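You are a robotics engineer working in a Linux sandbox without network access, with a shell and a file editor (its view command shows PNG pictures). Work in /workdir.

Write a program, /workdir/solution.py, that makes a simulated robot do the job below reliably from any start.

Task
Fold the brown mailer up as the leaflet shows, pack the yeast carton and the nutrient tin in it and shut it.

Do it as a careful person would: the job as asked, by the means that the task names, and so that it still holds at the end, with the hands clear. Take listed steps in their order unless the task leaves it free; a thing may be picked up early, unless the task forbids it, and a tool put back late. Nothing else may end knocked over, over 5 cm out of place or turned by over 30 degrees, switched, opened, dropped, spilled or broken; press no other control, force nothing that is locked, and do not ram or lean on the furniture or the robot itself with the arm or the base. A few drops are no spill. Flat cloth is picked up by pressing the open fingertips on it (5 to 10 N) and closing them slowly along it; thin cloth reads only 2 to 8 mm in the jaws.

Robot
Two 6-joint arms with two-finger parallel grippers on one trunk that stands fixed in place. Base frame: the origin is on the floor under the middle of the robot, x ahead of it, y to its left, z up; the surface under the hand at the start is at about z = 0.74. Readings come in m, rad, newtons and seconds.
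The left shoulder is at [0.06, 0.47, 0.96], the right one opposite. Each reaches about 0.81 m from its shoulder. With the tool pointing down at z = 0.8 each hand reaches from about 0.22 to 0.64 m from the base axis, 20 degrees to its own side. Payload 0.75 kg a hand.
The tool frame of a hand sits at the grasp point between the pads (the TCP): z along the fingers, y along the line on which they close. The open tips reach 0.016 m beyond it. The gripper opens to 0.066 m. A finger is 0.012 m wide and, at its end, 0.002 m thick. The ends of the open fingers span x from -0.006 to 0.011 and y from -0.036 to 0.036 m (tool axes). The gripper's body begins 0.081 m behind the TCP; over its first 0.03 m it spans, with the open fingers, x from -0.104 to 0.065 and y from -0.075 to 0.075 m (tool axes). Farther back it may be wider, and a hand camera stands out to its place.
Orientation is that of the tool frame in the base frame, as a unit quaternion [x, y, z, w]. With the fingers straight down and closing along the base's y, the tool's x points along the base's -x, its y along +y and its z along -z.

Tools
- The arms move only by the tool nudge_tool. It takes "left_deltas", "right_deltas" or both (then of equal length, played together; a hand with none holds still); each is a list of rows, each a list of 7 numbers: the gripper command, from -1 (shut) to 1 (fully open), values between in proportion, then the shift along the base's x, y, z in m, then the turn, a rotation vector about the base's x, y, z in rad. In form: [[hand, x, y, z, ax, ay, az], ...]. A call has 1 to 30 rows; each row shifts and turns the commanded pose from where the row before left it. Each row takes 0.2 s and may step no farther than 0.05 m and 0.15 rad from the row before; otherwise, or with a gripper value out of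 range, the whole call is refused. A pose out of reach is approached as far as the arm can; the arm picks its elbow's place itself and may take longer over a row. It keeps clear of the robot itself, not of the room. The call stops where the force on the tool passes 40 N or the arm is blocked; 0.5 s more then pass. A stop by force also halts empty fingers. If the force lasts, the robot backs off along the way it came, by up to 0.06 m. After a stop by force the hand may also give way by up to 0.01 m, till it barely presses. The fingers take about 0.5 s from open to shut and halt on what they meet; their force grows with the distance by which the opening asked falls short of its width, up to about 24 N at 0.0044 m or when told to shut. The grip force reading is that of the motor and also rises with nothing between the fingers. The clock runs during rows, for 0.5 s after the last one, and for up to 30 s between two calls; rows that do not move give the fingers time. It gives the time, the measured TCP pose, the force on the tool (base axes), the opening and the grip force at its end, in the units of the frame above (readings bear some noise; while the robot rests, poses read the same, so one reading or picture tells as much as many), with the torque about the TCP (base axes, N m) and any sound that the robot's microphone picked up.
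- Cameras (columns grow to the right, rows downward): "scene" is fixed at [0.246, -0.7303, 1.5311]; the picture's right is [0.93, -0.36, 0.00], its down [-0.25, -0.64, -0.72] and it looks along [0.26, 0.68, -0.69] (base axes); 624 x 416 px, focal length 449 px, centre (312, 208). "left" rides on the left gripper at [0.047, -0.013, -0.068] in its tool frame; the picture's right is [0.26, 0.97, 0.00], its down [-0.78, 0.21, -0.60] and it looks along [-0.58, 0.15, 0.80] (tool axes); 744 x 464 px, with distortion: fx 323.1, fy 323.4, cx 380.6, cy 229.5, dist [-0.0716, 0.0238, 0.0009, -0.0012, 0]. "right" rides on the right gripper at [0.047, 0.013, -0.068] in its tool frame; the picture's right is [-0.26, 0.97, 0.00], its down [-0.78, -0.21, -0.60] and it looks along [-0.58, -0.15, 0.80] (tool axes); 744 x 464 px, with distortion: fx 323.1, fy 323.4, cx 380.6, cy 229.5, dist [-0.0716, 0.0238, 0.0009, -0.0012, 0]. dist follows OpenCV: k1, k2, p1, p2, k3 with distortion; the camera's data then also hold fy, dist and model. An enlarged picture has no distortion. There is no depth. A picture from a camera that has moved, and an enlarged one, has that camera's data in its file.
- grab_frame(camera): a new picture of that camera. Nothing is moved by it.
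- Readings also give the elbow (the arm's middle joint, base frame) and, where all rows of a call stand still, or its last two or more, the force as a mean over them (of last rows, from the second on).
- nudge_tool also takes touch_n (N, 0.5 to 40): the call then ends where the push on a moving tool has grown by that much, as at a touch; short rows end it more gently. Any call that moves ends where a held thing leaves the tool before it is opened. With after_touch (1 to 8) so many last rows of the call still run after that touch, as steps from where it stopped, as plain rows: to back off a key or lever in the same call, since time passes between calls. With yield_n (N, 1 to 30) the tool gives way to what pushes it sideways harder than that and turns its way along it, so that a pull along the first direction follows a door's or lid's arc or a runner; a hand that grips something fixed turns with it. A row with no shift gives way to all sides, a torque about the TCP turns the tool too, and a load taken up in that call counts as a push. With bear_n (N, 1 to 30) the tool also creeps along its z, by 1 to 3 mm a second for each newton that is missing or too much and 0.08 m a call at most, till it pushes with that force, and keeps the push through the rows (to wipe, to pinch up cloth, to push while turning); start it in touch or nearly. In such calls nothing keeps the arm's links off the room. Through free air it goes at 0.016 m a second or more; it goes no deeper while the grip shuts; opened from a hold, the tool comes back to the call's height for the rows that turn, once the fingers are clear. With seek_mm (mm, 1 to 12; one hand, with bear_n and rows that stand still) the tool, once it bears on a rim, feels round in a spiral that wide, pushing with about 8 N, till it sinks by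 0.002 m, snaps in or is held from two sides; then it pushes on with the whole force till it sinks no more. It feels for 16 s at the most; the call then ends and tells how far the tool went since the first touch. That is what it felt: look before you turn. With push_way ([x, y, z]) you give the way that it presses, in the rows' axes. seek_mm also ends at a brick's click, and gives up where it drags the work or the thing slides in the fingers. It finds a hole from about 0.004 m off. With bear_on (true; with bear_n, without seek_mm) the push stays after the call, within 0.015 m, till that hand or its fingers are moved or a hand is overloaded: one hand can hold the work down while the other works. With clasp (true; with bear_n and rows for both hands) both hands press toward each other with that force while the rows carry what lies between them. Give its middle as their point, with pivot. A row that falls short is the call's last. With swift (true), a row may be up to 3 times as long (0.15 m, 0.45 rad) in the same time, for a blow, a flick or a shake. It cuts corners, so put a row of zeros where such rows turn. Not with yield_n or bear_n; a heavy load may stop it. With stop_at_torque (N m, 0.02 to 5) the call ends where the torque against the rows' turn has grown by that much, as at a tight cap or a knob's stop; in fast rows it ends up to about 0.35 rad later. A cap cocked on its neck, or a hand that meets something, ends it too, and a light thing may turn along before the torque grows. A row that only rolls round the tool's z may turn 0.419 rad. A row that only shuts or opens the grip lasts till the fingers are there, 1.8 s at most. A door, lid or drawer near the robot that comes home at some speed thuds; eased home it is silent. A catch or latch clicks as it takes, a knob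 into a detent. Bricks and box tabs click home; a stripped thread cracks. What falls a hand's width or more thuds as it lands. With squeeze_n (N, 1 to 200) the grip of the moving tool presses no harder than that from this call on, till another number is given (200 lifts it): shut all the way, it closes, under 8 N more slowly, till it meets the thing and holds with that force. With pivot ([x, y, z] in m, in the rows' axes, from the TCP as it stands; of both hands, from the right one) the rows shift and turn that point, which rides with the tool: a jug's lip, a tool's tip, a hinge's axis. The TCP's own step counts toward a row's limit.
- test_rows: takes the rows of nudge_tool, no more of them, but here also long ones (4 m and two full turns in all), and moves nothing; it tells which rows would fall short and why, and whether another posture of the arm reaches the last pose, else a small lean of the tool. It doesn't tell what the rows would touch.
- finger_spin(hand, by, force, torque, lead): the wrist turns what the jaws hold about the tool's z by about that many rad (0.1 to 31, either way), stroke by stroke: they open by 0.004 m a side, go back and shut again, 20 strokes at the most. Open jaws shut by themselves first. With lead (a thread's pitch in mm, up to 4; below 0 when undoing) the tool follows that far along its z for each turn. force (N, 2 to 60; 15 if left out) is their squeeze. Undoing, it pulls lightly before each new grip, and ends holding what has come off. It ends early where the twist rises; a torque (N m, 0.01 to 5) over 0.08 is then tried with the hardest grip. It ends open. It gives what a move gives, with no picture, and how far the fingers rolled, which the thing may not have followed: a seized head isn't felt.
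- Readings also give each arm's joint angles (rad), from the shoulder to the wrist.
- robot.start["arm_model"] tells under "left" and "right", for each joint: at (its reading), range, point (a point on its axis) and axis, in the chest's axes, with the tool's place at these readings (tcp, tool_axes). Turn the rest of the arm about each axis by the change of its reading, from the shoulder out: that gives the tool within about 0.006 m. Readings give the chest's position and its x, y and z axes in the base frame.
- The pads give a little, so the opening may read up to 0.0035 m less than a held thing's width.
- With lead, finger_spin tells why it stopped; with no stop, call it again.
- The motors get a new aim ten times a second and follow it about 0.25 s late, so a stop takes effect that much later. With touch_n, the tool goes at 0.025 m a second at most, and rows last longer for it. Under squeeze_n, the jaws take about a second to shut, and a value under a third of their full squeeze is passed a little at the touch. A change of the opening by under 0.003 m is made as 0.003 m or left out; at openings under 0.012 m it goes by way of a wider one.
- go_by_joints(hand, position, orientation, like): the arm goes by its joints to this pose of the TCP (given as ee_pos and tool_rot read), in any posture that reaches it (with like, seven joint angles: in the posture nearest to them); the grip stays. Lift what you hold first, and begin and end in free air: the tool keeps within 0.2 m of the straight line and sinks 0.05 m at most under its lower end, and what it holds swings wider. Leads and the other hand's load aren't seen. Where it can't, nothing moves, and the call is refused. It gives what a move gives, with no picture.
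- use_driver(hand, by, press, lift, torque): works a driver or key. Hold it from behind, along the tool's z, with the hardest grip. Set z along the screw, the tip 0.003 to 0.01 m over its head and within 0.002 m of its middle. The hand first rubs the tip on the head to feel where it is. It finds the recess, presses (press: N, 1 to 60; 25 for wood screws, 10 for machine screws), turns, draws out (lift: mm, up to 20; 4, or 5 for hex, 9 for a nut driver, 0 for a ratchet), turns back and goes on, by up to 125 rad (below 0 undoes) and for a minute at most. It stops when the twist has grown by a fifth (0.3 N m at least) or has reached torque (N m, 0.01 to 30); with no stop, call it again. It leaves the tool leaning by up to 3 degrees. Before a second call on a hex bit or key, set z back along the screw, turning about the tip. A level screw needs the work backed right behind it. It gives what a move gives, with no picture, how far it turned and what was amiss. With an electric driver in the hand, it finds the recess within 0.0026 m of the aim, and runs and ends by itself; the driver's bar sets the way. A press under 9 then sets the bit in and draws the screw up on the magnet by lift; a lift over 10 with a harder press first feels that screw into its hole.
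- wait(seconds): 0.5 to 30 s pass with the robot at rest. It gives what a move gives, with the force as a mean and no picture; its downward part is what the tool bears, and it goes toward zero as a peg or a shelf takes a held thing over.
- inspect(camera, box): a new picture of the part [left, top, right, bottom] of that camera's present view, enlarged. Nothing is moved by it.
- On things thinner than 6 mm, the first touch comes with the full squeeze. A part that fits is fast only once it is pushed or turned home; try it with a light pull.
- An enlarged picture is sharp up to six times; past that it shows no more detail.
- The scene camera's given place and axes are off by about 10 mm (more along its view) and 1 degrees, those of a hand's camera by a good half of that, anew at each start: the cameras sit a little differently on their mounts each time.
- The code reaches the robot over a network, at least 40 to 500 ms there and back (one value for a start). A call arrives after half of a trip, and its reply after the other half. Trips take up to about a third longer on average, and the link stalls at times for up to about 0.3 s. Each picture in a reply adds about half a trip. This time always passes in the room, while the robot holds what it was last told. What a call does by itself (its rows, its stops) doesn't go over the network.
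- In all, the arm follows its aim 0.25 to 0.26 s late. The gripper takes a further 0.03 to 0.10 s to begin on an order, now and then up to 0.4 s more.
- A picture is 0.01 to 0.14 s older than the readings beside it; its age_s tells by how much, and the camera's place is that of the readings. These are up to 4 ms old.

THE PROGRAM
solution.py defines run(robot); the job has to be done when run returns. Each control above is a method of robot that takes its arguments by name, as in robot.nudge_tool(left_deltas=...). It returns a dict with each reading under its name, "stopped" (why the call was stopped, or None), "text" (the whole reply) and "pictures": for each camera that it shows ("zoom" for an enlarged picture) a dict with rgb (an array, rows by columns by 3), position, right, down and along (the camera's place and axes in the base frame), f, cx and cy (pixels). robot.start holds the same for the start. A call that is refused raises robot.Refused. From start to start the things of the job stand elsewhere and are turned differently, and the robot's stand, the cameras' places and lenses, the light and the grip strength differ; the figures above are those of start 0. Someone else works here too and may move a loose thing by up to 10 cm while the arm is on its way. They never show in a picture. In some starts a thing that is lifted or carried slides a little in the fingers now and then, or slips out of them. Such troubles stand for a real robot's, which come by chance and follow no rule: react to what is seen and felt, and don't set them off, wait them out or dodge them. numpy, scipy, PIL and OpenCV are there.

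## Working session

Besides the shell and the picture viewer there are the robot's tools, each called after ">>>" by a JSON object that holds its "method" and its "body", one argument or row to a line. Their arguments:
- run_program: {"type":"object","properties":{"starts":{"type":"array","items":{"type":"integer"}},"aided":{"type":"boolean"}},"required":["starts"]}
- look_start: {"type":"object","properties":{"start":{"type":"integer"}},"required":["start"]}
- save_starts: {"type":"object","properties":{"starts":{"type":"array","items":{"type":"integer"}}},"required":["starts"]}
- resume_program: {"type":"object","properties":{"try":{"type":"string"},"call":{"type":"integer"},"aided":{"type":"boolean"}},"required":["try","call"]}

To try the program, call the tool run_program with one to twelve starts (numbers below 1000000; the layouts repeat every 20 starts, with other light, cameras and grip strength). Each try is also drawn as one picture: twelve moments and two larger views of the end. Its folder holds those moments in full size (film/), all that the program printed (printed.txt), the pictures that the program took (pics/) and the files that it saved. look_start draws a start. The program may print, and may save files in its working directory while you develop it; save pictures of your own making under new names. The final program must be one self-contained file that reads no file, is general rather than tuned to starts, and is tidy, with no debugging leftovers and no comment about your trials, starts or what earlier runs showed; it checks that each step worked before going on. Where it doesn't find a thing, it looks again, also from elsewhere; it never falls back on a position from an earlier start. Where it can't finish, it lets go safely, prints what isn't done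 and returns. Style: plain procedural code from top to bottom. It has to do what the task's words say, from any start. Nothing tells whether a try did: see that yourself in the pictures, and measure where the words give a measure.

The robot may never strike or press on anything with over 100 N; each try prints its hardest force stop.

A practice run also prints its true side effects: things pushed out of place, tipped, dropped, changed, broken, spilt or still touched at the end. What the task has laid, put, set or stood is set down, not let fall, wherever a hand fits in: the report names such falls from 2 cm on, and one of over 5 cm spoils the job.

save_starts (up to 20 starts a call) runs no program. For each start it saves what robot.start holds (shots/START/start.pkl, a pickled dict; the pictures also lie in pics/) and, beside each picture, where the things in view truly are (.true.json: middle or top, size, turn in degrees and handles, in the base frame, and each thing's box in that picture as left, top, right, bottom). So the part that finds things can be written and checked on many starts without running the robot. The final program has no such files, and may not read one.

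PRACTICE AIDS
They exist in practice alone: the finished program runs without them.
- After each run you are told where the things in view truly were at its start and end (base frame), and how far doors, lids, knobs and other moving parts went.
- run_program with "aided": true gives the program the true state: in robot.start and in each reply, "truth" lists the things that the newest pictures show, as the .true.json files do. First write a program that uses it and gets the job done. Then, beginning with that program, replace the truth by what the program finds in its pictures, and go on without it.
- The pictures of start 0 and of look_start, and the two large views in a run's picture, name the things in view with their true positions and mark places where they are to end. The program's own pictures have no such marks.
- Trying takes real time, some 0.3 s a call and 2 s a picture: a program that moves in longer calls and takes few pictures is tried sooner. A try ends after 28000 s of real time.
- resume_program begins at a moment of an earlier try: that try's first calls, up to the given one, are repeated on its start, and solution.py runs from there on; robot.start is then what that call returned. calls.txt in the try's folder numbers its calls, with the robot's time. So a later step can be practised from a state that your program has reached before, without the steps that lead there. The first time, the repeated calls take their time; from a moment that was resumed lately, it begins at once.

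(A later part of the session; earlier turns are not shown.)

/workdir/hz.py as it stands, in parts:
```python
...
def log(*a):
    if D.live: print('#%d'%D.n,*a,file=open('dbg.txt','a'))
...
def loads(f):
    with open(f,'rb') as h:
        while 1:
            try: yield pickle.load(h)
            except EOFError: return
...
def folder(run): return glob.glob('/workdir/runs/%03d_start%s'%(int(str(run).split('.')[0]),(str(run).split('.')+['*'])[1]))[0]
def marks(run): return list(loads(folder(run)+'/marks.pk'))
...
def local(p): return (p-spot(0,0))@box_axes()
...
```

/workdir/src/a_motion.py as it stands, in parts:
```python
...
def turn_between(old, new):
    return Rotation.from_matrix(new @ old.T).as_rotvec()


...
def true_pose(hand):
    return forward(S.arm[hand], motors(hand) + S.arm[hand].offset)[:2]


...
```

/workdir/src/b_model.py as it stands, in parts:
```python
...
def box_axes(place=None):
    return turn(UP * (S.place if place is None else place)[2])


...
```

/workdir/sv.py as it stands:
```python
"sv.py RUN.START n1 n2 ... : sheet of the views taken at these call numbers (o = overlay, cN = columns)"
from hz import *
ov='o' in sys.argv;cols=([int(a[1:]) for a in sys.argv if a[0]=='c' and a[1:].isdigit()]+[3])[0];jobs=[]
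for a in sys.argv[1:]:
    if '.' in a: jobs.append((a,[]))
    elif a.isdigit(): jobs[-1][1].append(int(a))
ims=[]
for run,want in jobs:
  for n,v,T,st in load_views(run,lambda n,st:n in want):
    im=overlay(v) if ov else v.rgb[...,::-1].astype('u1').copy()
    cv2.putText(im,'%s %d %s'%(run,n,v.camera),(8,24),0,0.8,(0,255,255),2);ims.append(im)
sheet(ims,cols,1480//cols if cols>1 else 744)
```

View /workdir/v/s1.png

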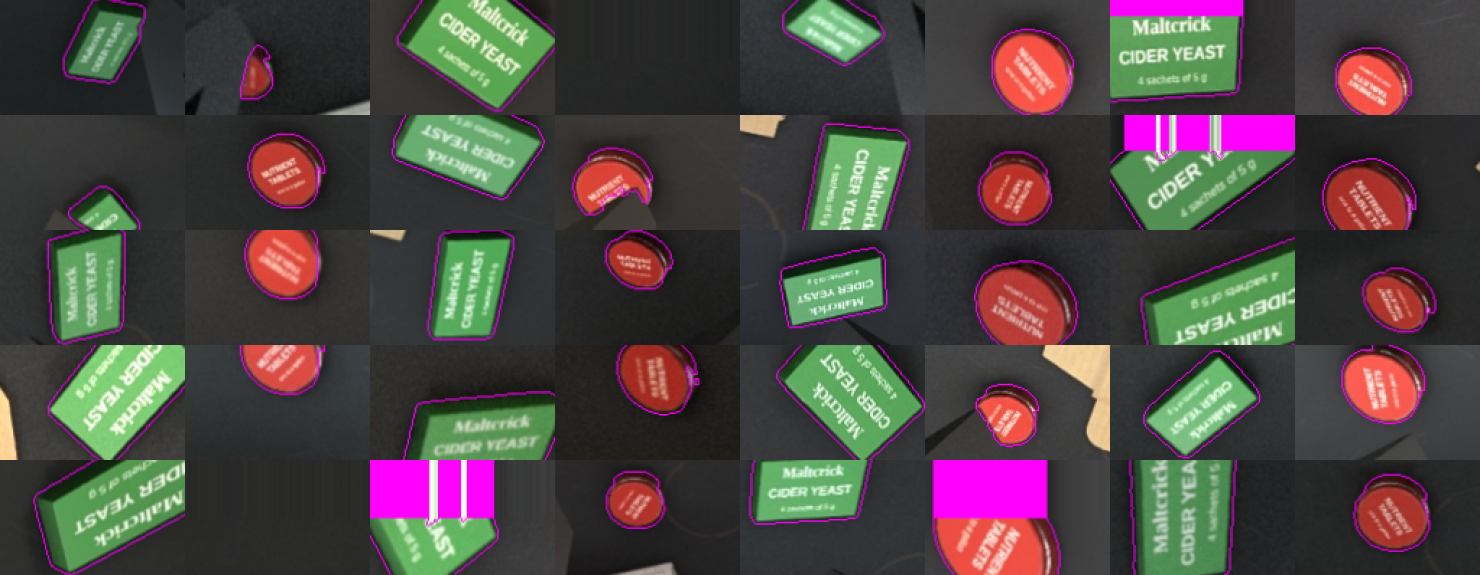

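>>> {"method": "run_program", "body": {
  "starts": [21,22,23,24,26,27,31,36],
  "aided": true
}}

```text
start 21: the program ran to its end; ended at 817 s after 423 calls; force stops 0; side effects: none; picture: runs/055_start21/film.png
truly, at the start (base frame, m): brown mailer middle [0.279, -0.092, 0.741], turned -114.0 degrees; yeast carton middle [0.312, 0.242, 0.749], turned 77.0 degrees; brown mailer inside top [0.283, -0.094, 0.743], turned -114.0 degrees; nutrient tin middle [0.228, -0.406, 0.749], turned 31.0 degrees; brown mailer right lid wing middle [0.403, -0.263, 0.741], turned to 0.0 degrees (shut 90.0, open 0.0); mailer leaflet middle [0.579, -0.509, 0.873], turned -83.0 degrees; brown mailer left wall top middle [0.345, 0.052, 0.741], turned to 0.0 degrees (shut 90.0, open 0.0); brown mailer left inner wall middle [0.359, 0.082, 0.741], turned to 0.0 degrees (shut 90.0, open 0.0); brown mailer left outer wall middle [0.331, 0.021, 0.741], turned to 0.0 degrees (shut 90.0, open 0.0); brown mailer tuck flap middle [0.524, -0.203, 0.741], turned to -0.0 degrees (shut 90.0, open 0.0); brown mailer lid middle [0.446, -0.167, 0.741], turned to -0.0 degrees (shut 90.0, open 0.0); brown mailer left back ear middle [0.411, -0.023, 0.741], turned to 0.0 degrees (shut 90.0, open 0.0); brown mailer left front ear middle [0.245, 0.052, 0.741], turned to -0.0 degrees (shut 90.0, open 0.0); brown mailer right back ear middle [0.313, -0.236, 0.741], turned to 0.0 degrees (shut 90.0, open 0.0); brown mailer back wall middle [0.363, -0.13, 0.741], turned to -0.0 degrees (shut 90.0, open 0.0); brown mailer front wall middle [0.196, -0.054, 0.741], turned to 0.0 degrees (shut 90.0, open 0.0)
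truly, at the end (base frame, m): brown mailer middle [0.341, 0.085, 0.741], turned -88.0 degrees; brown mailer inside top [0.345, 0.085, 0.743], turned -88.0 degrees; nutrient tin middle [0.228, -0.406, 0.749], turned 31.0 degrees; brown mailer right inner wall middle [0.346, -0.079, 0.807], turned to 5.4 degrees (shut 90.0, open 0.0); brown mailer left wall top middle [0.338, 0.175, 0.803], turned to 87.6 degrees (shut 90.0, open 0.0); brown mailer right wall top middle [0.345, -0.061, 0.779], turned to 18.6 degrees (shut 90.0, open 0.0); brown mailer front wall middle [0.279, 0.083, 0.772], turned to 88.8 degrees (shut 90.0, open 0.0); brown mailer left inner wall middle [0.338, 0.171, 0.773], turned to 91.8 degrees (shut 90.0, open 0.0); brown mailer left outer wall middle [0.338, 0.178, 0.772], turned to 89.5 degrees (shut 90.0, open 0.0); brown mailer right lid wing middle [0.41, -0.018, 0.863], turned to -0.0 degrees (shut 90.0, open 0.0); brown mailer left lid wing middle [0.404, 0.191, 0.864], turned to 1.3 degrees (shut 90.0, open 0.0); brown mailer lid middle [0.407, 0.087, 0.862], turned to -0.1 degrees (shut 90.0, open 0.0); brown mailer right front ear middle [0.309, -0.008, 0.771], turned to 86.3 degrees (shut 90.0, open 0.0); brown mailer right outer wall middle [0.344, -0.034, 0.759], turned to 34.3 degrees (shut 90.0, open 0.0); brown mailer left back ear middle [0.373, 0.176, 0.772], turned to 89.5 degrees (shut 90.0, open 0.0); brown mailer right back ear middle [0.379, -0.007, 0.772], turned to 83.8 degrees (shut 90.0, open 0.0)
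truly, parts that move: brown mailer right lid wing turns from 90 (shut) to 0 (open) degrees: 0 at the start, 0 to 0 on the way, -0 at the end; brown mailer left wall top turns from 90 (shut) to 0 (open) degrees: 0 at the start, 0 to 92.5 on the way, 87.6 at the end; brown mailer left inner wall turns from 90 (shut) to 0 (open) degrees: 0 at the start, 0 to 110.1 on the way, 91.8 at the end; brown mailer left outer wall turns from 90 (shut) to 0 (open) degrees: 0 at the start, -0.3 to 90.4 on the way, 89.5 at the end; brown mailer tuck flap turns from 90 (shut) to 0 (open) degrees: -0 at the start, -0 to -0 on the way, 0 at the end; brown mailer lid turns from 90 (shut) to 0 (open) degrees: -0 at the start, -1.2 to 14.7 on the way, -0.1 at the end; brown mailer left back ear turns from 90 (shut) to 0 (open) degrees: 0 at the start, -0.8 to 144.9 on the way, 89.5 at the end; brown mailer left front ear turns from 90 (shut) to 0 (open) degrees: -0 at the start, -22.5 to 149.1 on the way, 89.5 at the end
^^^^^^^^^^^^^^^^^^^^^^^^^^^^^^^^^^^^^^^^^^^^^^^^^^^^^^^^^
  File "/workdir/hz.py", line 92, in g
    try: r=f(*a,**k)
           ~^^^^^^^^
  File "/workdir/src/d_prepare.py", line 58, in examine
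    free = ["lid"] + ["front", "back"] * (S.fold["left inner"] < 80)
                     ~~~~~~~~~~~~~~~~~~^~~~~~~~~~~~~~~~~~~~~~~~~~~~~
TypeError: can't multiply sequence by non-int of type 'numpy.bool'

start 22: the program ran to its end; ended at 257 s after 154 calls; force stops 0; side effects: refill is still touched; picture: runs/055_start22/film.png
truly, at the start (base frame, m): brown mailer middle [0.333, -0.048, 0.741], turned -52.0 degrees; yeast carton middle [0.574, 0.275, 0.749], turned -111.0 degrees; brown mailer inside top [0.336, -0.046, 0.743], turned -52.0 degrees; nutrient tin middle [0.332, -0.323, 0.749], turned 21.0 degrees; brown mailer right outer wall middle [0.409, -0.146, 0.741], turned to 0.0 degrees (shut 90.0, open 0.0); brown mailer right wall top middle [0.429, -0.173, 0.741], turned to 0.0 degrees (shut 90.0, open 0.0); brown mailer right front ear middle [0.333, -0.196, 0.741], turned to -0.0 degrees (shut 90.0, open 0.0); brown mailer right inner wall middle [0.45, -0.199, 0.741], turned to 0.0 degrees (shut 90.0, open 0.0); brown mailer right back ear middle [0.476, -0.086, 0.741], turned to 0.0 degrees (shut 90.0, open 0.0); brown mailer front wall middle [0.26, -0.104, 0.741], turned to 0.0 degrees (shut 90.0, open 0.0); brown mailer back wall middle [0.406, 0.008, 0.741], turned to -0.0 degrees (shut 90.0, open 0.0); brown mailer right lid wing middle [0.542, -0.019, 0.741], turned to 0.0 degrees (shut 90.0, open 0.0); brown mailer left outer wall middle [0.257, 0.05, 0.741], turned to 0.0 degrees (shut 90.0, open 0.0); brown mailer left wall top middle [0.236, 0.077, 0.741], turned to 0.0 degrees (shut 90.0, open 0.0); brown mailer left back ear middle [0.333, 0.1, 0.741], turned to 0.0 degrees (shut 90.0, open 0.0);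 brown mailer left inner wall middle [0.216, 0.103, 0.741], turned to 0.0 degrees (shut 90.0, open 0.0)
truly, at the end (base frame, m): brown mailer middle [0.433, 0.225, 0.998], turned -91.0 degrees; yeast carton middle [0.364, 0.457, 0.749], turned 91.0 degrees; brown mailer inside top [0.436, 0.225, 1.002], turned -91.0 degrees; nutrient tin middle [0.332, -0.323, 0.749], turned 21.0 degrees; brown mailer left front ear middle [0.357, 0.336, 0.937], turned to 0.0 degrees (shut 90.0, open 0.0); brown mailer front wall middle [0.355, 0.22, 0.953], turned to 17.0 degrees (shut 90.0, open 0.0); brown mailer left outer wall middle [0.435, 0.348, 0.982], turned to 0.1 degrees (shut 90.0, open 0.0); brown mailer right inner wall middle [0.433, 0.035, 1.021], turned to -1.3 degrees (shut 90.0, open 0.0); brown mailer right front ear middle [0.354, 0.103, 0.969], turned to 0.1 degrees (shut 90.0, open 0.0); brown mailer right wall top middle [0.432, 0.068, 1.019], turned to -1.4 degrees (shut 90.0, open 0.0); brown mailer left inner wall middle [0.435, 0.414, 0.973], turned to 0.0 degrees (shut 90.0, open 0.0); brown mailer right outer wall middle [0.432, 0.102, 1.015], turned to -1.3 degrees (shut 90.0, open 0.0); brown mailer left back ear middle [0.5, 0.349, 1.043], turned to 0.0 degrees (shut 90.0, open 0.0); brown mailer back wall middle [0.499, 0.233, 1.06], turned to 21.9 degrees (shut 90.0, open 0.0); brown mailer right back ear middle [0.497, 0.116, 1.075], turned to 0.0 degrees (shut 90.0, open 0.0); brown mailer left lid wing middle [0.549, 0.346, 1.123], turned to 1.3 degrees (shut 90.0, open 0.0)
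truly, parts that move: brown mailer right outer wall turns from 90 (shut) to 0 (open) degrees: 0 at the start, -1.3 to 0.3 on the way, -1.3 at the end; brown mailer right wall top turns from 90 (shut) to 0 (open) degrees: 0 at the start, -1.5 to 0 on the way, -1.4 at the end; brown mailer right front ear turns from 90 (shut) to 0 (open) degrees: -0 at the start, -0 to 0.1 on the way, 0.1 at the end; brown mailer right inner wall turns from 90 (shut) to 0 (open) degrees: 0 at the start, -1.3 to 0 on the way, -1.3 at the end; brown mailer right back ear turns from 90 (shut) to 0 (open) degrees: 0 at the start, 0 to 0 on the way, 0 at the end; brown mailer front wall turns from 90 (shut) to 0 (open) degrees: 0 at the start, 0 to 42.2 on the way, 17 at the end; brown mailer back wall turns from 90 (shut) to 0 (open) degrees: -0 at the start, -0 to 53.8 on the way, 21.9 at the end; brown mailer right lid wing turns from 90 (shut) to 0 (open) degrees: 0 at the start, 0 to 0 on the way, -0 at the end
Not done: folding the mailer, packing the yeast carton, packing the nutrient tin, shutting the lid (the mailer does not look as it should).

start 23: the program ran to its end; ended at 280 s after 167 calls; force stops 0; side effects: refill is still touched; picture: runs/055_start23/film.png
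truly, at the start (base frame, m): brown mailer middle [0.274, 0.115, 0.741], turned -101.0 degrees; yeast carton middle [0.348, 0.427, 0.749], turned 105.0 degrees; brown mailer inside top [0.278, 0.114, 0.743], turned -101.0 degrees; nutrient tin middle [0.296, -0.227, 0.749], turned -146.0 degrees; brown mailer right outer wall middle [0.251, -0.007, 0.741], turned to 0.0 degrees (shut 90.0, open 0.0); brown mailer right back ear middle [0.341, -0.018, 0.741], turned to 0.0 degrees (shut 90.0, open 0.0); brown mailer right wall top middle [0.244, -0.04, 0.741], turned to 0.0 degrees (shut 90.0, open 0.0); brown mailer right inner wall middle [0.238, -0.073, 0.741], turned to 0.0 degrees (shut 90.0, open 0.0); brown mailer back wall middle [0.365, 0.097, 0.741], turned to -0.0 degrees (shut 90.0, open 0.0); brown mailer right lid wing middle [0.434, -0.023, 0.741], turned to 0.0 degrees (shut 90.0, open 0.0); brown mailer lid middle [0.453, 0.08, 0.741], turned to -0.0 degrees (shut 90.0, open 0.0); brown mailer left back ear middle [0.386, 0.213, 0.741], turned to 0.0 degrees (shut 90.0, open 0.0); brown mailer left outer wall middle [0.298, 0.237, 0.741], turned to 0.0 degrees (shut 90.0, open 0.0); brown mailer left front ear middle [0.207, 0.247, 0.741], turned to -0.0 degrees (shut 90.0, open 0.0); brown mailer left lid wing middle [0.474, 0.182, 0.741], turned to 0.0 degrees (shut 90.0, open 0.0); brown mailer tuck flap middle [0.538, 0.063, 0.741], turned to -0.0 degrees (shut 90.0, open 0.0)
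truly, at the end (base frame, m): brown mailer middle [0.431, 0.221, 0.998], turned -94.0 degrees; yeast carton middle [0.374, 0.452, 0.749], turned -91.0 degrees; brown mailer inside top [0.433, 0.222, 1.002], turned -94.0 degrees; nutrient tin middle [0.314, -0.335, 0.749], turned -147.0 degrees; brown mailer left front ear middle [0.36, 0.335, 0.937], turned to 0.0 degrees (shut 90.0, open 0.0); brown mailer front wall middle [0.351, 0.22, 0.955], turned to 16.4 degrees (shut 90.0, open 0.0); brown mailer left outer wall middle [0.438, 0.344, 0.979], turned to 0.3 degrees (shut 90.0, open 0.0); brown mailer right inner wall middle [0.421, 0.033, 1.026], turned to -1.4 degrees (shut 90.0, open 0.0); brown mailer right wall top middle [0.422, 0.066, 1.022], turned to -1.3 degrees (shut 90.0, open 0.0); brown mailer right front ear middle [0.345, 0.104, 0.973], turned to 0.1 degrees (shut 90.0, open 0.0); brown mailer left inner wall middle [0.442, 0.41, 0.969], turned to -0.0 degrees (shut 90.0, open 0.0); brown mailer right outer wall middle [0.424, 0.099, 1.017], turned to -0.9 degrees (shut 90.0, open 0.0); brown mailer left back ear middle [0.505, 0.342, 1.039], turned to 0.0 degrees (shut 90.0, open 0.0); brown mailer back wall middle [0.499, 0.227, 1.058], turned to 21.7 degrees (shut 90.0, open 0.0); brown mailer right back ear middle [0.491, 0.111, 1.075], turned to 0.0 degrees (shut 90.0, open 0.0); brown mailer left lid wing middle [0.557, 0.338, 1.117], turned to 1.3 degrees (shut 90.0, open 0.0)
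truly, parts that move: brown mailer right outer wall turns from 90 (shut) to 0 (open) degrees: 0 at the start, -0.9 to 0 on the way, -0.9 at the end; brown mailer right back ear turns from 90 (shut) to 0 (open) degrees: 0 at the start, 0 to 0 on the way, 0 at the end; brown mailer right wall top turns from 90 (shut) to 0 (open) degrees: 0 at the start, -1.3 to 0 on the way, -1.3 at the end; brown mailer right inner wall turns from 90 (shut) to 0 (open) degrees: 0 at the start, -1.4 to 0 on the way, -1.4 at the end; brown mailer back wall turns from 90 (shut) to 0 (open) degrees: -0 at the start, -0 to 54.5 on the way, 21.7 at the end; brown mailer right lid wing turns from 90 (shut) to 0 (open) degrees: 0 at the start, 0 to 0 on the way, -0 at the end; brown mailer lid turns from 90 (shut) to 0 (open) degrees: -0 at the start, -1.1 to 14.8 on the way, 0.4 at the end; brown mailer left back ear turns from 90 (shut) to 0 (open) degrees: 0 at the start, 0 to 0 on the way, 0 at the end
Not done: folding the mailer, packing the yeast carton, packing the nutrient tin, shutting the lid (the mailer does not look as it should).

start 24: the program ran to its end; ended at 330 s after 199 calls; force stops 0; side effects: refill is still touched; picture: runs/055_start24/film.png
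truly, at the start (base frame, m): brown mailer middle [0.342, 0.004, 0.741], turned -65.0 degrees; yeast carton middle [0.374, 0.361, 0.749], turned -29.0 degrees; brown mailer inside top [0.346, 0.006, 0.743], turned -65.0 degrees; nutrient tin middle [0.36, -0.313, 0.749], turned 98.0 degrees; brown mailer right front ear middle [0.308, -0.141, 0.741], turned to -0.0 degrees (shut 90.0, open 0.0); brown mailer right outer wall middle [0.394, -0.109, 0.741], turned to 0.0 degrees (shut 90.0, open 0.0); brown mailer right wall top middle [0.408, -0.14, 0.741], turned to 0.0 degrees (shut 90.0, open 0.0); brown mailer right inner wall middle [0.422, -0.17, 0.741], turned to 0.0 degrees (shut 90.0, open 0.0); brown mailer front wall middle [0.259, -0.034, 0.741], turned to 0.0 degrees (shut 90.0, open 0.0); brown mailer right back ear middle [0.473, -0.065, 0.741], turned to 0.0 degrees (shut 90.0, open 0.0); brown mailer left wall top middle [0.276, 0.147, 0.741], turned to 0.0 degrees (shut 90.0, open 0.0); brown mailer left outer wall middle [0.29, 0.117, 0.741], turned to 0.0 degrees (shut 90.0, open 0.0); brown mailer left inner wall middle [0.262, 0.178, 0.741], turned to 0.0 degrees (shut 90.0, open 0.0); brown mailer left front ear middle [0.21, 0.073, 0.741], turned to -0.0 degrees (shut 90.0, open 0.0); brown mailer back wall middle [0.426, 0.042, 0.741], turned to -0.0 degrees (shut 90.0, open 0.0); brown mailer left back ear middle [0.375, 0.148, 0.741], turned to 0.0 degrees (shut 90.0, open 0.0)
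truly, at the end (base frame, m): brown mailer middle [0.436, 0.225, 1.005], turned -86.0 degrees; yeast carton middle [0.374, 0.457, 0.749], turned -89.0 degrees; brown mailer inside top [0.439, 0.226, 1.008], turned -86.0 degrees; nutrient tin middle [0.36, -0.313, 0.749], turned 98.0 degrees; brown mailer left front ear middle [0.347, 0.322, 0.938], turned to 0.0 degrees (shut 90.0, open 0.0); brown mailer front wall middle [0.354, 0.209, 0.97], turned to 16.6 degrees (shut 90.0, open 0.0); brown mailer left outer wall middle [0.428, 0.344, 0.971], turned to 0.2 degrees (shut 90.0, open 0.0); brown mailer right front ear middle [0.363, 0.097, 1.002], turned to 0.0 degrees (shut 90.0, open 0.0); brown mailer right inner wall middle [0.451, 0.041, 1.054], turned to -0.7 degrees (shut 90.0, open 0.0); brown mailer right wall top middle [0.447, 0.073, 1.046], turned to -0.9 degrees (shut 90.0, open 0.0); brown mailer left back ear middle [0.5, 0.357, 1.023], turned to 0.0 degrees (shut 90.0, open 0.0); brown mailer back wall middle [0.509, 0.244, 1.056], turned to 21.1 degrees (shut 90.0, open 0.0); brown mailer right outer wall middle [0.445, 0.106, 1.038], turned to -1.3 degrees (shut 90.0, open 0.0); brown mailer right back ear middle [0.515, 0.131, 1.087], turned to -0.0 degrees (shut 90.0, open 0.0); brown mailer left lid wing middle [0.559, 0.368, 1.094], turned to 1.0 degrees (shut 90.0, open 0.0); brown mailer lid middle [0.566, 0.267, 1.122], turned to -1.0 degrees (shut 90.0, open 0.0)
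truly, parts that move: brown mailer right front ear turns from 90 (shut) to 0 (open) degrees: -0 at the start, -0 to -0 on the way, 0 at the end; brown mailer right outer wall turns from 90 (shut) to 0 (open) degrees: 0 at the start, -1.6 to 0 on the way, -1.3 at the end; brown mailer right wall top turns from 90 (shut) to 0 (open) degrees: 0 at the start, -0.9 to 0 on the way, -0.9 at the end; brown mailer right inner wall turns from 90 (shut) to 0 (open) degrees: 0 at the start, -0.7 to 0 on the way, -0.7 at the end; brown mailer front wall turns from 90 (shut) to 0 (open) degrees: 0 at the start, 0 to 42.1 on the way, 16.6 at the end; brown mailer right back ear turns from 90 (shut) to 0 (open) degrees: 0 at the start, 0 to 0 on the way, -0 at the end; brown mailer left wall top turns from 90 (shut) to 0 (open) degrees: 0 at the start, 0 to 0.1 on the way, 0.1 at the end; brown mailer left outer wall turns from 90 (shut) to 0 (open) degrees: 0 at the start, 0 to 0.2 on the way, 0.2 at the end
Not done: folding the mailer, packing the yeast carton, packing the nutrient tin, shutting the lid (the mailer does not look as it should).

start 26: the program ran to its end; ended at 859 s after 458 calls; force stops 1, the hardest at 45 N; side effects: none; picture: runs/055_start26/film.png
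truly, at the start (base frame, m): brown mailer middle [0.327, -0.086, 0.741], turned -90.0 degrees; yeast carton middle [0.403, 0.198, 0.749], turned 10.0 degrees; brown mailer inside top [0.331, -0.086, 0.743], turned -90.0 degrees; nutrient tin middle [0.498, -0.334, 0.749], turned -38.0 degrees; brown mailer left outer wall middle [0.326, 0.038, 0.741], turned to 0.0 degrees (shut 90.0, open 0.0); brown mailer left wall top middle [0.326, 0.072, 0.741], turned to 0.0 degrees (shut 90.0, open 0.0); brown mailer left front ear middle [0.235, 0.031, 0.741], turned to -0.0 degrees (shut 90.0, open 0.0); brown mailer left inner wall middle [0.326, 0.105, 0.741], turned to 0.0 degrees (shut 90.0, open 0.0); brown mailer left back ear middle [0.417, 0.032, 0.741], turned to 0.0 degrees (shut 90.0, open 0.0); brown mailer front wall middle [0.235, -0.087, 0.741], turned to 0.0 degrees (shut 90.0, open 0.0); brown mailer right inner wall middle [0.328, -0.277, 0.741], turned to 0.0 degrees (shut 90.0, open 0.0); brown mailer right wall top middle [0.327, -0.244, 0.741], turned to 0.0 degrees (shut 90.0, open 0.0); brown mailer right back ear middle [0.418, -0.203, 0.741], turned to 0.0 degrees (shut 90.0, open 0.0); brown mailer right outer wall middle [0.327, -0.21, 0.741], turned to 0.0 degrees (shut 90.0, open 0.0); brown mailer back wall middle [0.419, -0.086, 0.741], turned to -0.0 degrees (shut 90.0, open 0.0); brown mailer right lid wing middle [0.511, -0.19, 0.741], turned to 0.0 degrees (shut 90.0, open 0.0)
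truly, at the end (base frame, m): brown mailer middle [0.349, 0.061, 0.742], turned -91.0 degrees; yeast carton middle [0.365, 0.458, 0.749], turned -90.0 degrees; brown mailer inside top [0.353, 0.061, 0.743], turned -91.0 degrees; nutrient tin middle [0.498, -0.334, 0.749], turned -38.0 degrees; brown mailer right lid wing middle [0.445, -0.045, 0.858], turned to -0.0 degrees (shut 90.0, open 0.0); brown mailer left lid wing middle [0.448, 0.164, 0.858], turned to 1.0 degrees (shut 90.0, open 0.0); brown mailer tuck flap middle [0.468, 0.059, 0.941], turned to 0.4 degrees (shut 90.0, open 0.0); brown mailer left front ear middle [0.314, 0.153, 0.773], turned to 86.0 degrees (shut 90.0, open 0.0); brown mailer right front ear middle [0.311, -0.03, 0.773], turned to 86.0 degrees (shut 90.0, open 0.0); brown mailer right back ear middle [0.394, -0.033, 0.778], turned to 83.6 degrees (shut 90.0, open 0.0); brown mailer left back ear middle [0.397, 0.154, 0.778], turned to 80.8 degrees (shut 90.0, open 0.0); brown mailer lid middle [0.447, 0.059, 0.857], turned to 5.6 degrees (shut 90.0, open 0.0); brown mailer right inner wall middle [0.346, -0.13, 0.742], turned to 0.2 degrees (shut 90.0, open 0.0); brown mailer right wall top middle [0.347, -0.097, 0.742], turned to 0.5 degrees (shut 90.0, open 0.0); brown mailer right outer wall middle [0.347, -0.063, 0.742], turned to 0.1 degrees (shut 90.0, open 0.0); brown mailer left wall top middle [0.351, 0.219, 0.742], turned to 0.9 degrees (shut 90.0, open 0.0)
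truly, parts that move: brown mailer left outer wall turns from 90 (shut) to 0 (open) degrees: 0 at the start, -0.1 to 1.3 on the way, -0 at the end; brown mailer left wall top turns from 90 (shut) to 0 (open) degrees: 0 at the start, 0 to 0.9 on the way, 0.9 at the end; brown mailer left front ear turns from 90 (shut) to 0 (open) degrees: -0 at the start, -24 to 149.3 on the way, 86 at the end; brown mailer left inner wall turns from 90 (shut) to 0 (open) degrees: 0 at the start, 0 to 1.1 on the way, 1 at the end; brown mailer left back ear turns from 90 (shut) to 0 (open) degrees: 0 at the start, -0.8 to 141.1 on the way, 80.8 at the end; brown mailer front wall turns from 90 (shut) to 0 (open) degrees: 0 at the start, 0 to 146.8 on the way, 85.7 at the end; brown mailer right inner wall turns from 90 (shut) to 0 (open) degrees: 0 at the start, 0 to 0.4 on the way, 0.2 at the end; brown mailer right wall top turns from 90 (shut) to 0 (open) degrees: 0 at the start, -0.3 to 0.5 on the way, 0.5 at the end
Not done: folding the mailer, packing the yeast carton, packing the nutrient tin, shutting the lid (the left outer panel would not stay folded).

start 27: the program ran to its end; ended at 806 s after 396 calls; force stops 0; side effects: none; picture: runs/055_start27/film.png
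truly, at the start (base frame, m): brown mailer middle [0.268, 0.021, 0.741], turned -63.0 degrees; yeast carton middle [0.405, 0.316, 0.749], turned 141.0 degrees; brown mailer inside top [0.271, 0.023, 0.743], turned -63.0 degrees; nutrient tin middle [0.317, -0.275, 0.749], turned 7.0 degrees; brown mailer right inner wall middle [0.354, -0.15, 0.741], turned to 0.0 degrees (shut 90.0, open 0.0); brown mailer right wall top middle [0.339, -0.12, 0.741], turned to 0.0 degrees (shut 90.0, open 0.0); brown mailer right outer wall middle [0.324, -0.09, 0.741], turned to 0.0 degrees (shut 90.0, open 0.0); brown mailer right back ear middle [0.402, -0.043, 0.741], turned to 0.0 degrees (shut 90.0, open 0.0); brown mailer right front ear middle [0.24, -0.125, 0.741], turned to -0.0 degrees (shut 90.0, open 0.0); brown mailer left back ear middle [0.296, 0.167, 0.741], turned to 0.0 degrees (shut 90.0, open 0.0); brown mailer right lid wing middle [0.479, 0.011, 0.741], turned to 0.0 degrees (shut 90.0, open 0.0); brown mailer back wall middle [0.35, 0.063, 0.741], turned to -0.0 degrees (shut 90.0, open 0.0); brown mailer left lid wing middle [0.384, 0.197, 0.741], turned to 0.0 degrees (shut 90.0, open 0.0); brown mailer lid middle [0.431, 0.103, 0.741], turned to -0.0 degrees (shut 90.0, open 0.0); brown mailer left outer wall middle [0.212, 0.132, 0.741], turned to 0.0 degrees (shut 90.0, open 0.0); brown mailer left inner wall middle [0.182, 0.192, 0.741], turned to 0.0 degrees (shut 90.0, open 0.0)
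truly, at the end (base frame, m): brown mailer middle [0.339, 0.099, 0.741], turned -91.0 degrees; yeast carton middle [0.361, 0.456, 0.749], turned 91.0 degrees; brown mailer inside top [0.343, 0.099, 0.743], turned -91.0 degrees; nutrient tin middle [0.317, -0.275, 0.749], turned 7.0 degrees; brown mailer right inner wall middle [0.337, -0.069, 0.802], turned to 14.9 degrees (shut 90.0, open 0.0); brown mailer left wall top middle [0.34, 0.189, 0.802], turned to 93.8 degrees (shut 90.0, open 0.0); brown mailer right wall top middle [0.337, -0.049, 0.776], turned to 6.2 degrees (shut 90.0, open 0.0); brown mailer left front ear middle [0.306, 0.19, 0.771], turned to 89.5 degrees (shut 90.0, open 0.0); brown mailer front wall middle [0.277, 0.1, 0.772], turned to 89.6 degrees (shut 90.0, open 0.0); brown mailer left inner wall middle [0.34, 0.186, 0.772], turned to 85.6 degrees (shut 90.0, open 0.0); brown mailer left outer wall middle [0.34, 0.193, 0.772], turned to 89.6 degrees (shut 90.0, open 0.0); brown mailer right lid wing middle [0.4, -0.006, 0.864], turned to -0.1 degrees (shut 90.0, open 0.0); brown mailer lid middle [0.401, 0.099, 0.862], turned to 3.5 degrees (shut 90.0, open 0.0); brown mailer left lid wing middle [0.402, 0.203, 0.864], turned to 1.3 degrees (shut 90.0, open 0.0); brown mailer right outer wall middle [0.338, -0.02, 0.758], turned to 31.9 degrees (shut 90.0, open 0.0); brown mailer right front ear middle [0.304, 0.008, 0.771], turned to 85.9 degrees (shut 90.0, open 0.0)
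truly, parts that move: brown mailer right inner wall turns from 90 (shut) to 0 (open) degrees: 0 at the start, 0 to 34 on the way, 14.9 at the end; brown mailer right wall top turns from 90 (shut) to 0 (open) degrees: 0 at the start, -0.4 to 18.3 on the way, 6.2 at the end; brown mailer right outer wall turns from 90 (shut) to 0 (open) degrees: 0 at the start, -0.1 to 65.6 on the way, 31.9 at the end; brown mailer right back ear turns from 90 (shut) to 0 (open) degrees: 0 at the start, -5.6 to 148.9 on the way, 86.2 at the end; brown mailer right front ear turns from 90 (shut) to 0 (open) degrees: -0 at the start, -24.6 to 148 on the way, 85.9 at the end; brown mailer left back ear turns from 90 (shut) to 0 (open) degrees: 0 at the start, -0.8 to 145 on the way, 89.5 at the end; brown mailer right lid wing turns from 90 (shut) to 0 (open) degrees: 0 at the start, -0.1 to 0 on the way, -0.1 at the end; brown mailer back wall turns from 90 (shut) to 0 (open) degrees: -0 at the start, -0 to 88.1 on the way, 87.9 at the end
^^^^^^^^^^^^^^^^^^^^^^^^^^^^^^^^^^^^^^^^^^^^^^^^^^^^^^^^^
  File "/workdir/hz.py", line 92, in g
    try: r=f(*a,**k)
           ~^^^^^^^^
  File "/workdir/src/d_prepare.py", line 58, in examine
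    free = ["lid"] + ["front", "back"] * (S.fold["left inner"] < 80)
                     ~~~~~~~~~~~~~~~~~~^~~~~~~~~~~~~~~~~~~~~~~~~~~~~
TypeError: can't multiply sequence by non-int of type 'numpy.bool'

start 31: the program ran to its end; ended at 135 s after 81 calls; force stops 0; side effects: none; picture: runs/055_start31/film.png
truly, at the start (base frame, m): brown mailer middle [0.368, 0.081, 0.741], turned -47.0 degrees; yeast carton middle [0.334, 0.341, 0.749], turned -50.0 degrees; brown mailer inside top [0.371, 0.084, 0.743], turned -47.0 degrees; nutrient tin middle [0.303, -0.418, 0.749], turned 170.0 degrees; brown mailer right front ear middle [0.383, -0.067, 0.741], turned to -0.0 degrees (shut 90.0, open 0.0); brown mailer left outer wall middle [0.283, 0.171, 0.741], turned to 0.0 degrees (shut 90.0, open 0.0); brown mailer left wall top middle [0.26, 0.196, 0.741], turned to 0.0 degrees (shut 90.0, open 0.0); brown mailer left back ear middle [0.354, 0.229, 0.741], turned to 0.0 degrees (shut 90.0, open 0.0); brown mailer left front ear middle [0.222, 0.104, 0.741], turned to -0.0 degrees (shut 90.0, open 0.0); brown mailer front wall middle [0.302, 0.018, 0.741], turned to 0.0 degrees (shut 90.0, open 0.0); brown mailer left inner wall middle [0.237, 0.22, 0.741], turned to 0.0 degrees (shut 90.0, open 0.0); brown mailer back wall middle [0.436, 0.144, 0.741], turned to -0.0 degrees (shut 90.0, open 0.0); brown mailer right outer wall middle [0.453, -0.009, 0.741], turned to 0.0 degrees (shut 90.0, open 0.0); brown mailer right wall top middle [0.477, -0.034, 0.741], turned to 0.0 degrees (shut 90.0, open 0.0); brown mailer right inner wall middle [0.499, -0.058, 0.741], turned to 0.0 degrees (shut 90.0, open 0.0); brown mailer left lid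 wing middle [0.43, 0.283, 0.741], turned to 0.0 degrees (shut 90.0, open 0.0)
truly, at the end (base frame, m): brown mailer middle [0.338, 0.073, 0.742], turned -85.0 degrees; yeast carton middle [0.365, 0.459, 0.749], turned -89.0 degrees; brown mailer inside top [0.342, 0.073, 0.743], turned -85.0 degrees; nutrient tin middle [0.303, -0.418, 0.749], turned 170.0 degrees; brown mailer right wall top middle [0.352, -0.084, 0.742], turned to 0.0 degrees (shut 90.0, open 0.0); brown mailer right inner wall middle [0.355, -0.118, 0.742], turned to 0.0 degrees (shut 90.0, open 0.0); brown mailer left wall top middle [0.325, 0.23, 0.742], turned to 0.0 degrees (shut 90.0, open 0.0); brown mailer right outer wall middle [0.349, -0.051, 0.742], turned to 0.0 degrees (shut 90.0, open 0.0); brown mailer left inner wall middle [0.322, 0.263, 0.742], turned to -0.0 degrees (shut 90.0, open 0.0); brown mailer left outer wall middle [0.328, 0.196, 0.742], turned to -0.0 degrees (shut 90.0, open 0.0); brown mailer right front ear middle [0.258, -0.052, 0.742], turned to 0.0 degrees (shut 90.0, open 0.0); brown mailer left front ear middle [0.238, 0.182, 0.742], turned to 0.0 degrees (shut 90.0, open 0.0); brown mailer left back ear middle [0.419, 0.197, 0.742], turned to 0.0 degrees (shut 90.0, open 0.0); brown mailer right back ear middle [0.439, -0.036, 0.742], turned to 0.0 degrees (shut 90.0, open 0.0); brown mailer front wall middle [0.247, 0.065, 0.742], turned to 0.0 degrees (shut 90.0, open 0.0); brown mailer back wall middle [0.43, 0.081, 0.742], turned to -0.0 degrees (shut 90.0, open 0.0)
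truly, parts that move: brown mailer right front ear turns from 90 (shut) to 0 (open) degrees: -0 at the start, -0 to -0 on the way, 0 at the end; brown mailer left outer wall turns from 90 (shut) to 0 (open) degrees: 0 at the start, 0 to 0 on the way, -0 at the end; brown mailer left wall top turns from 90 (shut) to 0 (open) degrees: 0 at the start, 0 to 0 on the way, 0 at the end; brown mailer left back ear turns from 90 (shut) to 0 (open) degrees: 0 at the start, 0 to 0 on the way, 0 at the end; brown mailer left front ear turns from 90 (shut) to 0 (open) degrees: -0 at the start, -0 to -0 on the way, 0 at the end; brown mailer front wall turns from 90 (shut) to 0 (open) degrees: 0 at the start, 0 to 0 on the way, 0 at the end; brown mailer left inner wall turns from 90 (shut) to 0 (open) degrees: 0 at the start, 0 to 0 on the way, -0 at the end; brown mailer back wall turns from 90 (shut) to 0 (open) degrees: -0 at the start, -0 to -0 on the way, -0 at the end
Not done: folding the mailer, packing the yeast carton, packing the nutrient tin, shutting the lid (the mailer would not slide into reach).

start 36: the program ran to its end; ended at 1012 s after 516 calls; force stops 0; side effects: none; picture: runs/055_start36/film.png
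truly, at the start (base frame, m): brown mailer middle [0.328, -0.085, 0.741], turned -74.0 degrees; yeast carton middle [0.287, 0.336, 0.749], turned -42.0 degrees; brown mailer inside top [0.332, -0.083, 0.743], turned -74.0 degrees; nutrient tin middle [0.215, -0.342, 0.749], turned -116.0 degrees; brown mailer right outer wall middle [0.361, -0.204, 0.741], turned to 0.0 degrees (shut 90.0, open 0.0); brown mailer right wall top middle [0.37, -0.237, 0.741], turned to 0.0 degrees (shut 90.0, open 0.0); brown mailer right inner wall middle [0.379, -0.269, 0.741], turned to 0.0 degrees (shut 90.0, open 0.0); brown mailer right back ear middle [0.447, -0.173, 0.741], turned to 0.0 degrees (shut 90.0, open 0.0); brown mailer right front ear middle [0.272, -0.222, 0.741], turned to -0.0 degrees (shut 90.0, open 0.0); brown mailer back wall middle [0.417, -0.06, 0.741], turned to -0.0 degrees (shut 90.0, open 0.0); brown mailer front wall middle [0.239, -0.109, 0.741], turned to 0.0 degrees (shut 90.0, open 0.0); brown mailer left wall top middle [0.285, 0.068, 0.741], turned to 0.0 degrees (shut 90.0, open 0.0); brown mailer left inner wall middle [0.276, 0.1, 0.741], turned to 0.0 degrees (shut 90.0, open 0.0); brown mailer left outer wall middle [0.295, 0.035, 0.741], turned to 0.0 degrees (shut 90.0, open 0.0); brown mailer right lid wing middle [0.533, -0.136, 0.741], turned to 0.0 degrees (shut 90.0, open 0.0); brown mailer left front ear middle [0.209, 0.004, 0.741], turned to -0.0 degrees (shut 90.0, open 0.0)
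truly, at the end (base frame, m): brown mailer middle [0.338, 0.074, 0.741], turned -90.0 degrees; yeast carton middle [0.368, 0.455, 0.749], turned -91.0 degrees; brown mailer inside top [0.342, 0.074, 0.743], turned -90.0 degrees; nutrient tin middle [0.215, -0.342, 0.749], turned -116.0 degrees; brown mailer right inner wall middle [0.338, -0.09, 0.807], turned to 4.3 degrees (shut 90.0, open 0.0); brown mailer left wall top middle [0.338, 0.165, 0.802], turned to 94.0 degrees (shut 90.0, open 0.0); brown mailer right wall top middle [0.338, -0.071, 0.779], turned to 16.4 degrees (shut 90.0, open 0.0); brown mailer left front ear middle [0.303, 0.165, 0.771], turned to 89.5 degrees (shut 90.0, open 0.0); brown mailer front wall middle [0.276, 0.075, 0.772], turned to 88.7 degrees (shut 90.0, open 0.0); brown mailer left inner wall middle [0.338, 0.161, 0.772], turned to 85.3 degrees (shut 90.0, open 0.0); brown mailer right lid wing middle [0.399, -0.03, 0.863], turned to -0.0 degrees (shut 90.0, open 0.0); brown mailer left outer wall middle [0.338, 0.168, 0.772], turned to 89.6 degrees (shut 90.0, open 0.0); brown mailer left lid wing middle [0.399, 0.179, 0.863], turned to 1.0 degrees (shut 90.0, open 0.0); brown mailer lid middle [0.399, 0.074, 0.862], turned to 4.8 degrees (shut 90.0, open 0.0); brown mailer right front ear middle [0.303, -0.018, 0.771], turned to 85.3 degrees (shut 90.0, open 0.0); brown mailer right outer wall middle [0.338, -0.044, 0.759], turned to 35.1 degrees (shut 90.0, open 0.0)
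truly, parts that move: brown mailer right outer wall turns from 90 (shut) to 0 (open) degrees: 0 at the start, -0.1 to 71.6 on the way, 35.1 at the end; brown mailer right wall top turns from 90 (shut) to 0 (open) degrees: 0 at the start, -0.2 to 34.5 on the way, 16.4 at the end; brown mailer right inner wall turns from 90 (shut) to 0 (open) degrees: 0 at the start, -1.3 to 16.5 on the way, 4.3 at the end; brown mailer right back ear turns from 90 (shut) to 0 (open) degrees: 0 at the start, -5.9 to 146.1 on the way, 84.3 at the end; brown mailer right front ear turns from 90 (shut) to 0 (open) degrees: -0 at the start, -27.8 to 147.4 on the way, 85.3 at the end; brown mailer back wall turns from 90 (shut) to 0 (open) degrees: -0 at the start, -0 to 88 on the way, 87.8 at the end; brown mailer front wall turns from 90 (shut) to 0 (open) degrees: 0 at the start, 0 to 148.5 on the way, 88.7 at the end; brown mailer left wall top turns from 90 (shut) to 0 (open) degrees: 0 at the start, -0.2 to 98.7 on the way, 94 at the end
^^^^^^^^^^^^^^^^^^^^^^^^^^^^^^^^^^^^^^^^^^^^^^^^^^^^^^^^^
  File "/workdir/hz.py", line 92, in g
    try: r=f(*a,**k)
           ~^^^^^^^^
  File "/workdir/src/d_prepare.py", line 58, in examine
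    free = ["lid"] + ["front", "back"] * (S.fold["left inner"] < 80)
                     ~~~~~~~~~~~~~~~~~~^~~~~~~~~~~~~~~~~~~~~~~~~~~~~
TypeError: can't multiply sequence by non-int of type 'numpy.bool'
```

```bash
cd /workdir; sort -k4 -n /tmp/mem.log | tail -1; grep -v '^#[0-9]*    ' runs/055_start21/dbg.txt | grep '^#' | cut -c1-170
```

```text
06:18:54 Mem: 3984 1148 2542 13 516 2836 1.35 0.87 0.43 6/161 1865
#2 == calibrate_arms t=3
#24 CAL True [  0  -4   9   8   0 -21] [-27  -7   8  71  34 -79] (-4,2,-1)
#24 == clear_away yeast carton t=26
#25  good carton scene None ('true', '(312,242,77)', 0.74, 0)
#27  good carton left None ('true', '(312,242,77)', 0.74, 0)
#29  good carton left None ('true', '(312,242,77)', 0.74, 0)
#31  good carton left (309,237,76) ('true', '(312,242,77)', 0.74, 0)
#33  good carton left (310,243,77) ('true', '(312,242,77)', 0.74, 0)
#36  took 19 l[-109 317  6]g50/5
#45  good carton left (372,455,90) ('true', '(373,458,-89)', 0.74, 0)
#45 == clear_away nutrient tin t=68
#46  good nt tin scene (216,-375,-5) ('true', '(228,-406,31)', 0.74, 0)
#48  good nt tin right (220,-401,-2) ('true', '(228,-406,31)', 0.74, 0)
#57 EXAM F=0 B=0 Lid=-0 n889/1.00 e(-4,0,0) | true  @(336,56,-7)
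#64 EXAM F=0 B=0 Lid=-0 n873/1.00 e(-5,0,-0) | true  @(337,69,-1)
#64 == calibrate_arms t=108
#86 CAL True [  0  -5  11   8   1 -22] [-26  -7   7  72  34 -79] (-4,1,-0)
#86 == break_back t=131
#95  glance B=0 n148/0.93 e(-2,1,-0) d(2,-0,0) |  @(337,69,-1)
#108 EXAM B=5 F=1 Lid=-2 n863/1.00 e(-5,0,-0) | true  @(336,69,-1)
#108 == break_back t=170
#113  glance B=5 n151/0.94 e(-2,0,-0) d(3,-0,0) |  @(336,69,-1)
#129 EXAM B=25 F=1 Lid=-1 n848/1.00 e(-5,1,-0) | true  @(336,68,-1)
#129 == break_front t=211
#135 EXAM F=1 B=23 Lid=-2 n853/1.00 e(-5,1,-1) | true  @(386,121,1)
#138  glance  n264/0.99 e(-4,-0,-1) d(1,-1,0) |  @(386,121,1)
#148 EXAM F=18 B=23 Lid=-1 n863/1.00 e(-5,0,-1) | true  @(387,121,1)
#148 == raise_front t=247
#167 EXAM F=122 B=23 Lid=-1 n663/0.81 e(-5,0,-0) | true  @(388,120,0)
#167 MISS F=122(85)
#167 == raise_back t=294
#184 EXAM B=78 F=85 Lid=2 n767/0.83 e(-5,0,-0) | true  @(388,120,0)
#184 == fold_ear left back t=339
#191 EXAM F=84 B=73 Lid=1 n752/0.86 e(-4,1,-0) | true  @(344,75,0)
#196  glance B=73 lbe=0 n24/0.69 e(-5,1,-1) d(0,0,0) | B=73 @(344,76,0)
#204  glance B=73 lbe=54 n28/0.90 e(-4,1,-0) d(0,0,0) |  @(344,76,0)
#214 EXAM lbe=83 F=84 B=68 Lid=1 n718/0.83 e(-4,0,-0) | true  @(344,75,0)
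#214 == fold_ear right back t=397
#220 EXAM F=84 B=68 Lid=1 n729/0.87 e(-5,1,-0) | true  @(340,143,-1)
#225  glance B=69 rbe=-0 n95/0.81 e(-3,-0,-0) d(2,-1,-0) | B=68 @(340,143,-1)
#234  glance B=69 rbe=54 n56/1.00 e(-3,0,-0) d(0,0,0) |  @(340,143,-1)
#244 EXAM rbe=78 F=84 B=69 Lid=-1 n696/0.82 e(-4,0,-0) | true  @(340,143,-1)
#244 == fold_ear right front t=455
#253 EXAM F=84 B=69 Lid=-1 n701/0.84 e(-5,0,-1) | true  @(364,94,1)
#260  glance F=84 rfe=-8 n76/0.95 e(-4,0,-1) d(1,0,0) |  @(364,94,1)
#276 EXAM rfe=79 F=83 B=70 Lid=-1 n695/0.86 e(-5,1,0) | true rfe=86 @(364,93,0)
#276 == fold_ear left front t=516
#281  glance F=83 lfe=-0 n53/0.90 e(-5,2,0) d(0,0,0) |  @(364,93,0)
#295 EXAM lfe=79 F=83 B=70 Lid=-1 n689/0.90 e(-4,0,-0) | true lfe=86 @(361,94,1)
#295 == lift_side left t=557
#297  glance F=83 n35/0.88 e(-4,1,-1) d(0,0,0) |  @(361,94,1)
#302  glance  n96/1.00 e(-4,1,-0) d(-3,2,0) | F=90 @(358,95,1)
#314  glance lt=0 n104/1.00 e(-4,2,-0) d(-1,-7,-0) |  @(357,88,1)
#319 UNFINISHED the inner wall was missed lift_side:89 raise_side:285 l[-32 168 40]g0/25 r[-63 -39 31]g3/3
#319 WITHDRAW
#327 EXAM lo=-1 F=85 B=70 Lid=-2 n689/0.92 e(-5,0,0) | true F=85 @(358,87,1)
#327 == lift_side left t=620
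#329  glance F=85 n38/0.93 e(-4,1,-0) d(0,0,0) |  @(358,87,1)
#335  glance  n95/1.00 e(-4,1,-0) d(-3,2,0) | F=90 @(354,88,2)
#348  glance lt=14 n76/0.69 e(-3,4,0) d(1,-6,-0) | lo=7 lt=-0 li=0 @(354,80,1)
#364 EXAM lo=33 lt=21 F=85 B=70 Lid=-2 n760/0.92 e(-5,1,-0) | true li=15 ro=1 @(352,81,2)
#364 MISS lt=21(7) li=2(15)
#364 == lock_side left t=693
#366  glance B=73 rbe=78 n80/0.45 e(-5,1,-0) d(0,0,0) |  @(352,81,2)
#382 TXT heard: click, click
#389 EXAM B=88 lfe=93 lo=91 lt=98 li=90 F=90 Lid=-1 n646/0.81 e(-5,1,-0) | true B=88 rfe=74 @(348,79,2)
#389 MISS lt=98(88)
#389 == lift_side right t=751
#391  glance F=89 n6/0.12 e(-7,2,0) d(0,0,0) |  @(348,79,2)
#398  glance  n67/0.68 e(-4,-1,-0) d(0,-1,1) |  @(348,80,3) tilt1
#410  glance rt=17 n99/1.00 e(-2,-0,-1) d(-2,3,-0) | ro=0 rt=15 ri=4 @(344,82,3)
#423 Traceback (most recent call last):
#423 == end t=816
```

```bash
cd /workdir; sed -n '/== break_front/,$p' runs/055_start22/dbg.txt | cut -c1-200; cat > lg.py <<'E'
"lg.py RUN.START a b [l|r]: goal / error log"
from hz import *
a,b=int(sys.argv[2]),int(sys.argv[3]);m=marks(sys.argv[1])[-1];S.__dict__.update(m['S'])
I=lambda x:' '.join('%d'%round(v) for v in x)
for n,arms,r,moved,place in loads(folder(sys.argv[1])+'/log.pk'):
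    if a<=n<=b:
        S.reply=r;S.place=place
        for h in moved:
            if h[0] in (sys.argv[4:] or 'lr'):
                g=arms[h]['goal'];p,R=true_pose(h)
                print(n,h[0],'goal',I(local(g['p'])*1000),'err',((p-g['p'])@box_axes()*1000),'rot',I(np.degrees(turn_between(g['R'],R))),'ld',I(g['load'][:3]),'F',I(r[h+'_force']),'gap %.0f>%.1f/%.0f'%(g['gap']*1000,r[h+'_finger_gap']*1000,r[h+'_finger_force']))
E
python3 lg.py 55.22 132 146 l; python3 sv.py 55.22 $(grep -m1 'lever:' runs/055_start22/dbg.txt | cut -d' ' -f1 | tr -d '#') 141 142 143 c3
```

```text
#125 == break_front t=205
#132 EXAM F=1 B=23 Lid=-2 n862/1.00 e(-0,-1,-0) | true  @(381,122,1)
#134  glance  n244/0.96 e(-0,-1,-0) d(-0,1,-0) |  @(381,122,1)
#139    lever:82 l[-83 58 23]g58/6 F=42 @(381,122,1)
#141    lever:84 l[-84 60 123]g66/0 F=17 @(381,123,1) tilt34
#150 UNFINISHED the mailer does not look as it should examine:67 l[ 29 157 232]g66/0 r[ 24 -161 232]g66/0
#150 WITHDRAW
#154 == end t=256
133 l goal -91 60 32 err [0.8 0.3 1.9] rot 0 0 0 ld 0 0 0 F 2 -1 6 gap 66>65.8/0
135 l goal -91 60 9 err [-0.3 -0.1 -0.6] rot 0 0 0 ld 0 0 0 F 0 2 4 gap 66>65.8/0
136 l goal -91 60 2 err [ 0.5 -1.5  0.9] rot 0 0 0 ld 0 0 -15 F -3 4 26 gap 66>65.8/0
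137 l goal -90 60 2 err [ 0.4 -1.5  0.7] rot 0 0 0 ld 0 0 -15 F -7 7 26 gap 45>62.7/9
138 l goal -82 60 24 err [-1.4 -1.8 -0.8] rot 0 0 0 ld 1 0 -14 F -13 6 26 gap 45>57.7/6
140 l goal -84 60 125 err [-0.5 -0.5 -2.6] rot 0 0 0 ld 0 0 0 F 9 -11 -4 gap 66>65.8/0
142 l goal -26 158 234 err [-2.1 -0.1 -1. ] rot 0 1 0 ld 0 0 0 F 0 -2 -8 gap 66>65.8/0
145 l goal -90 132 234 err [-0.8  0.3  0.6] rot 0 0 0 ld 0 0 0 F 11 -7 1 gap 66>65.8/0
```

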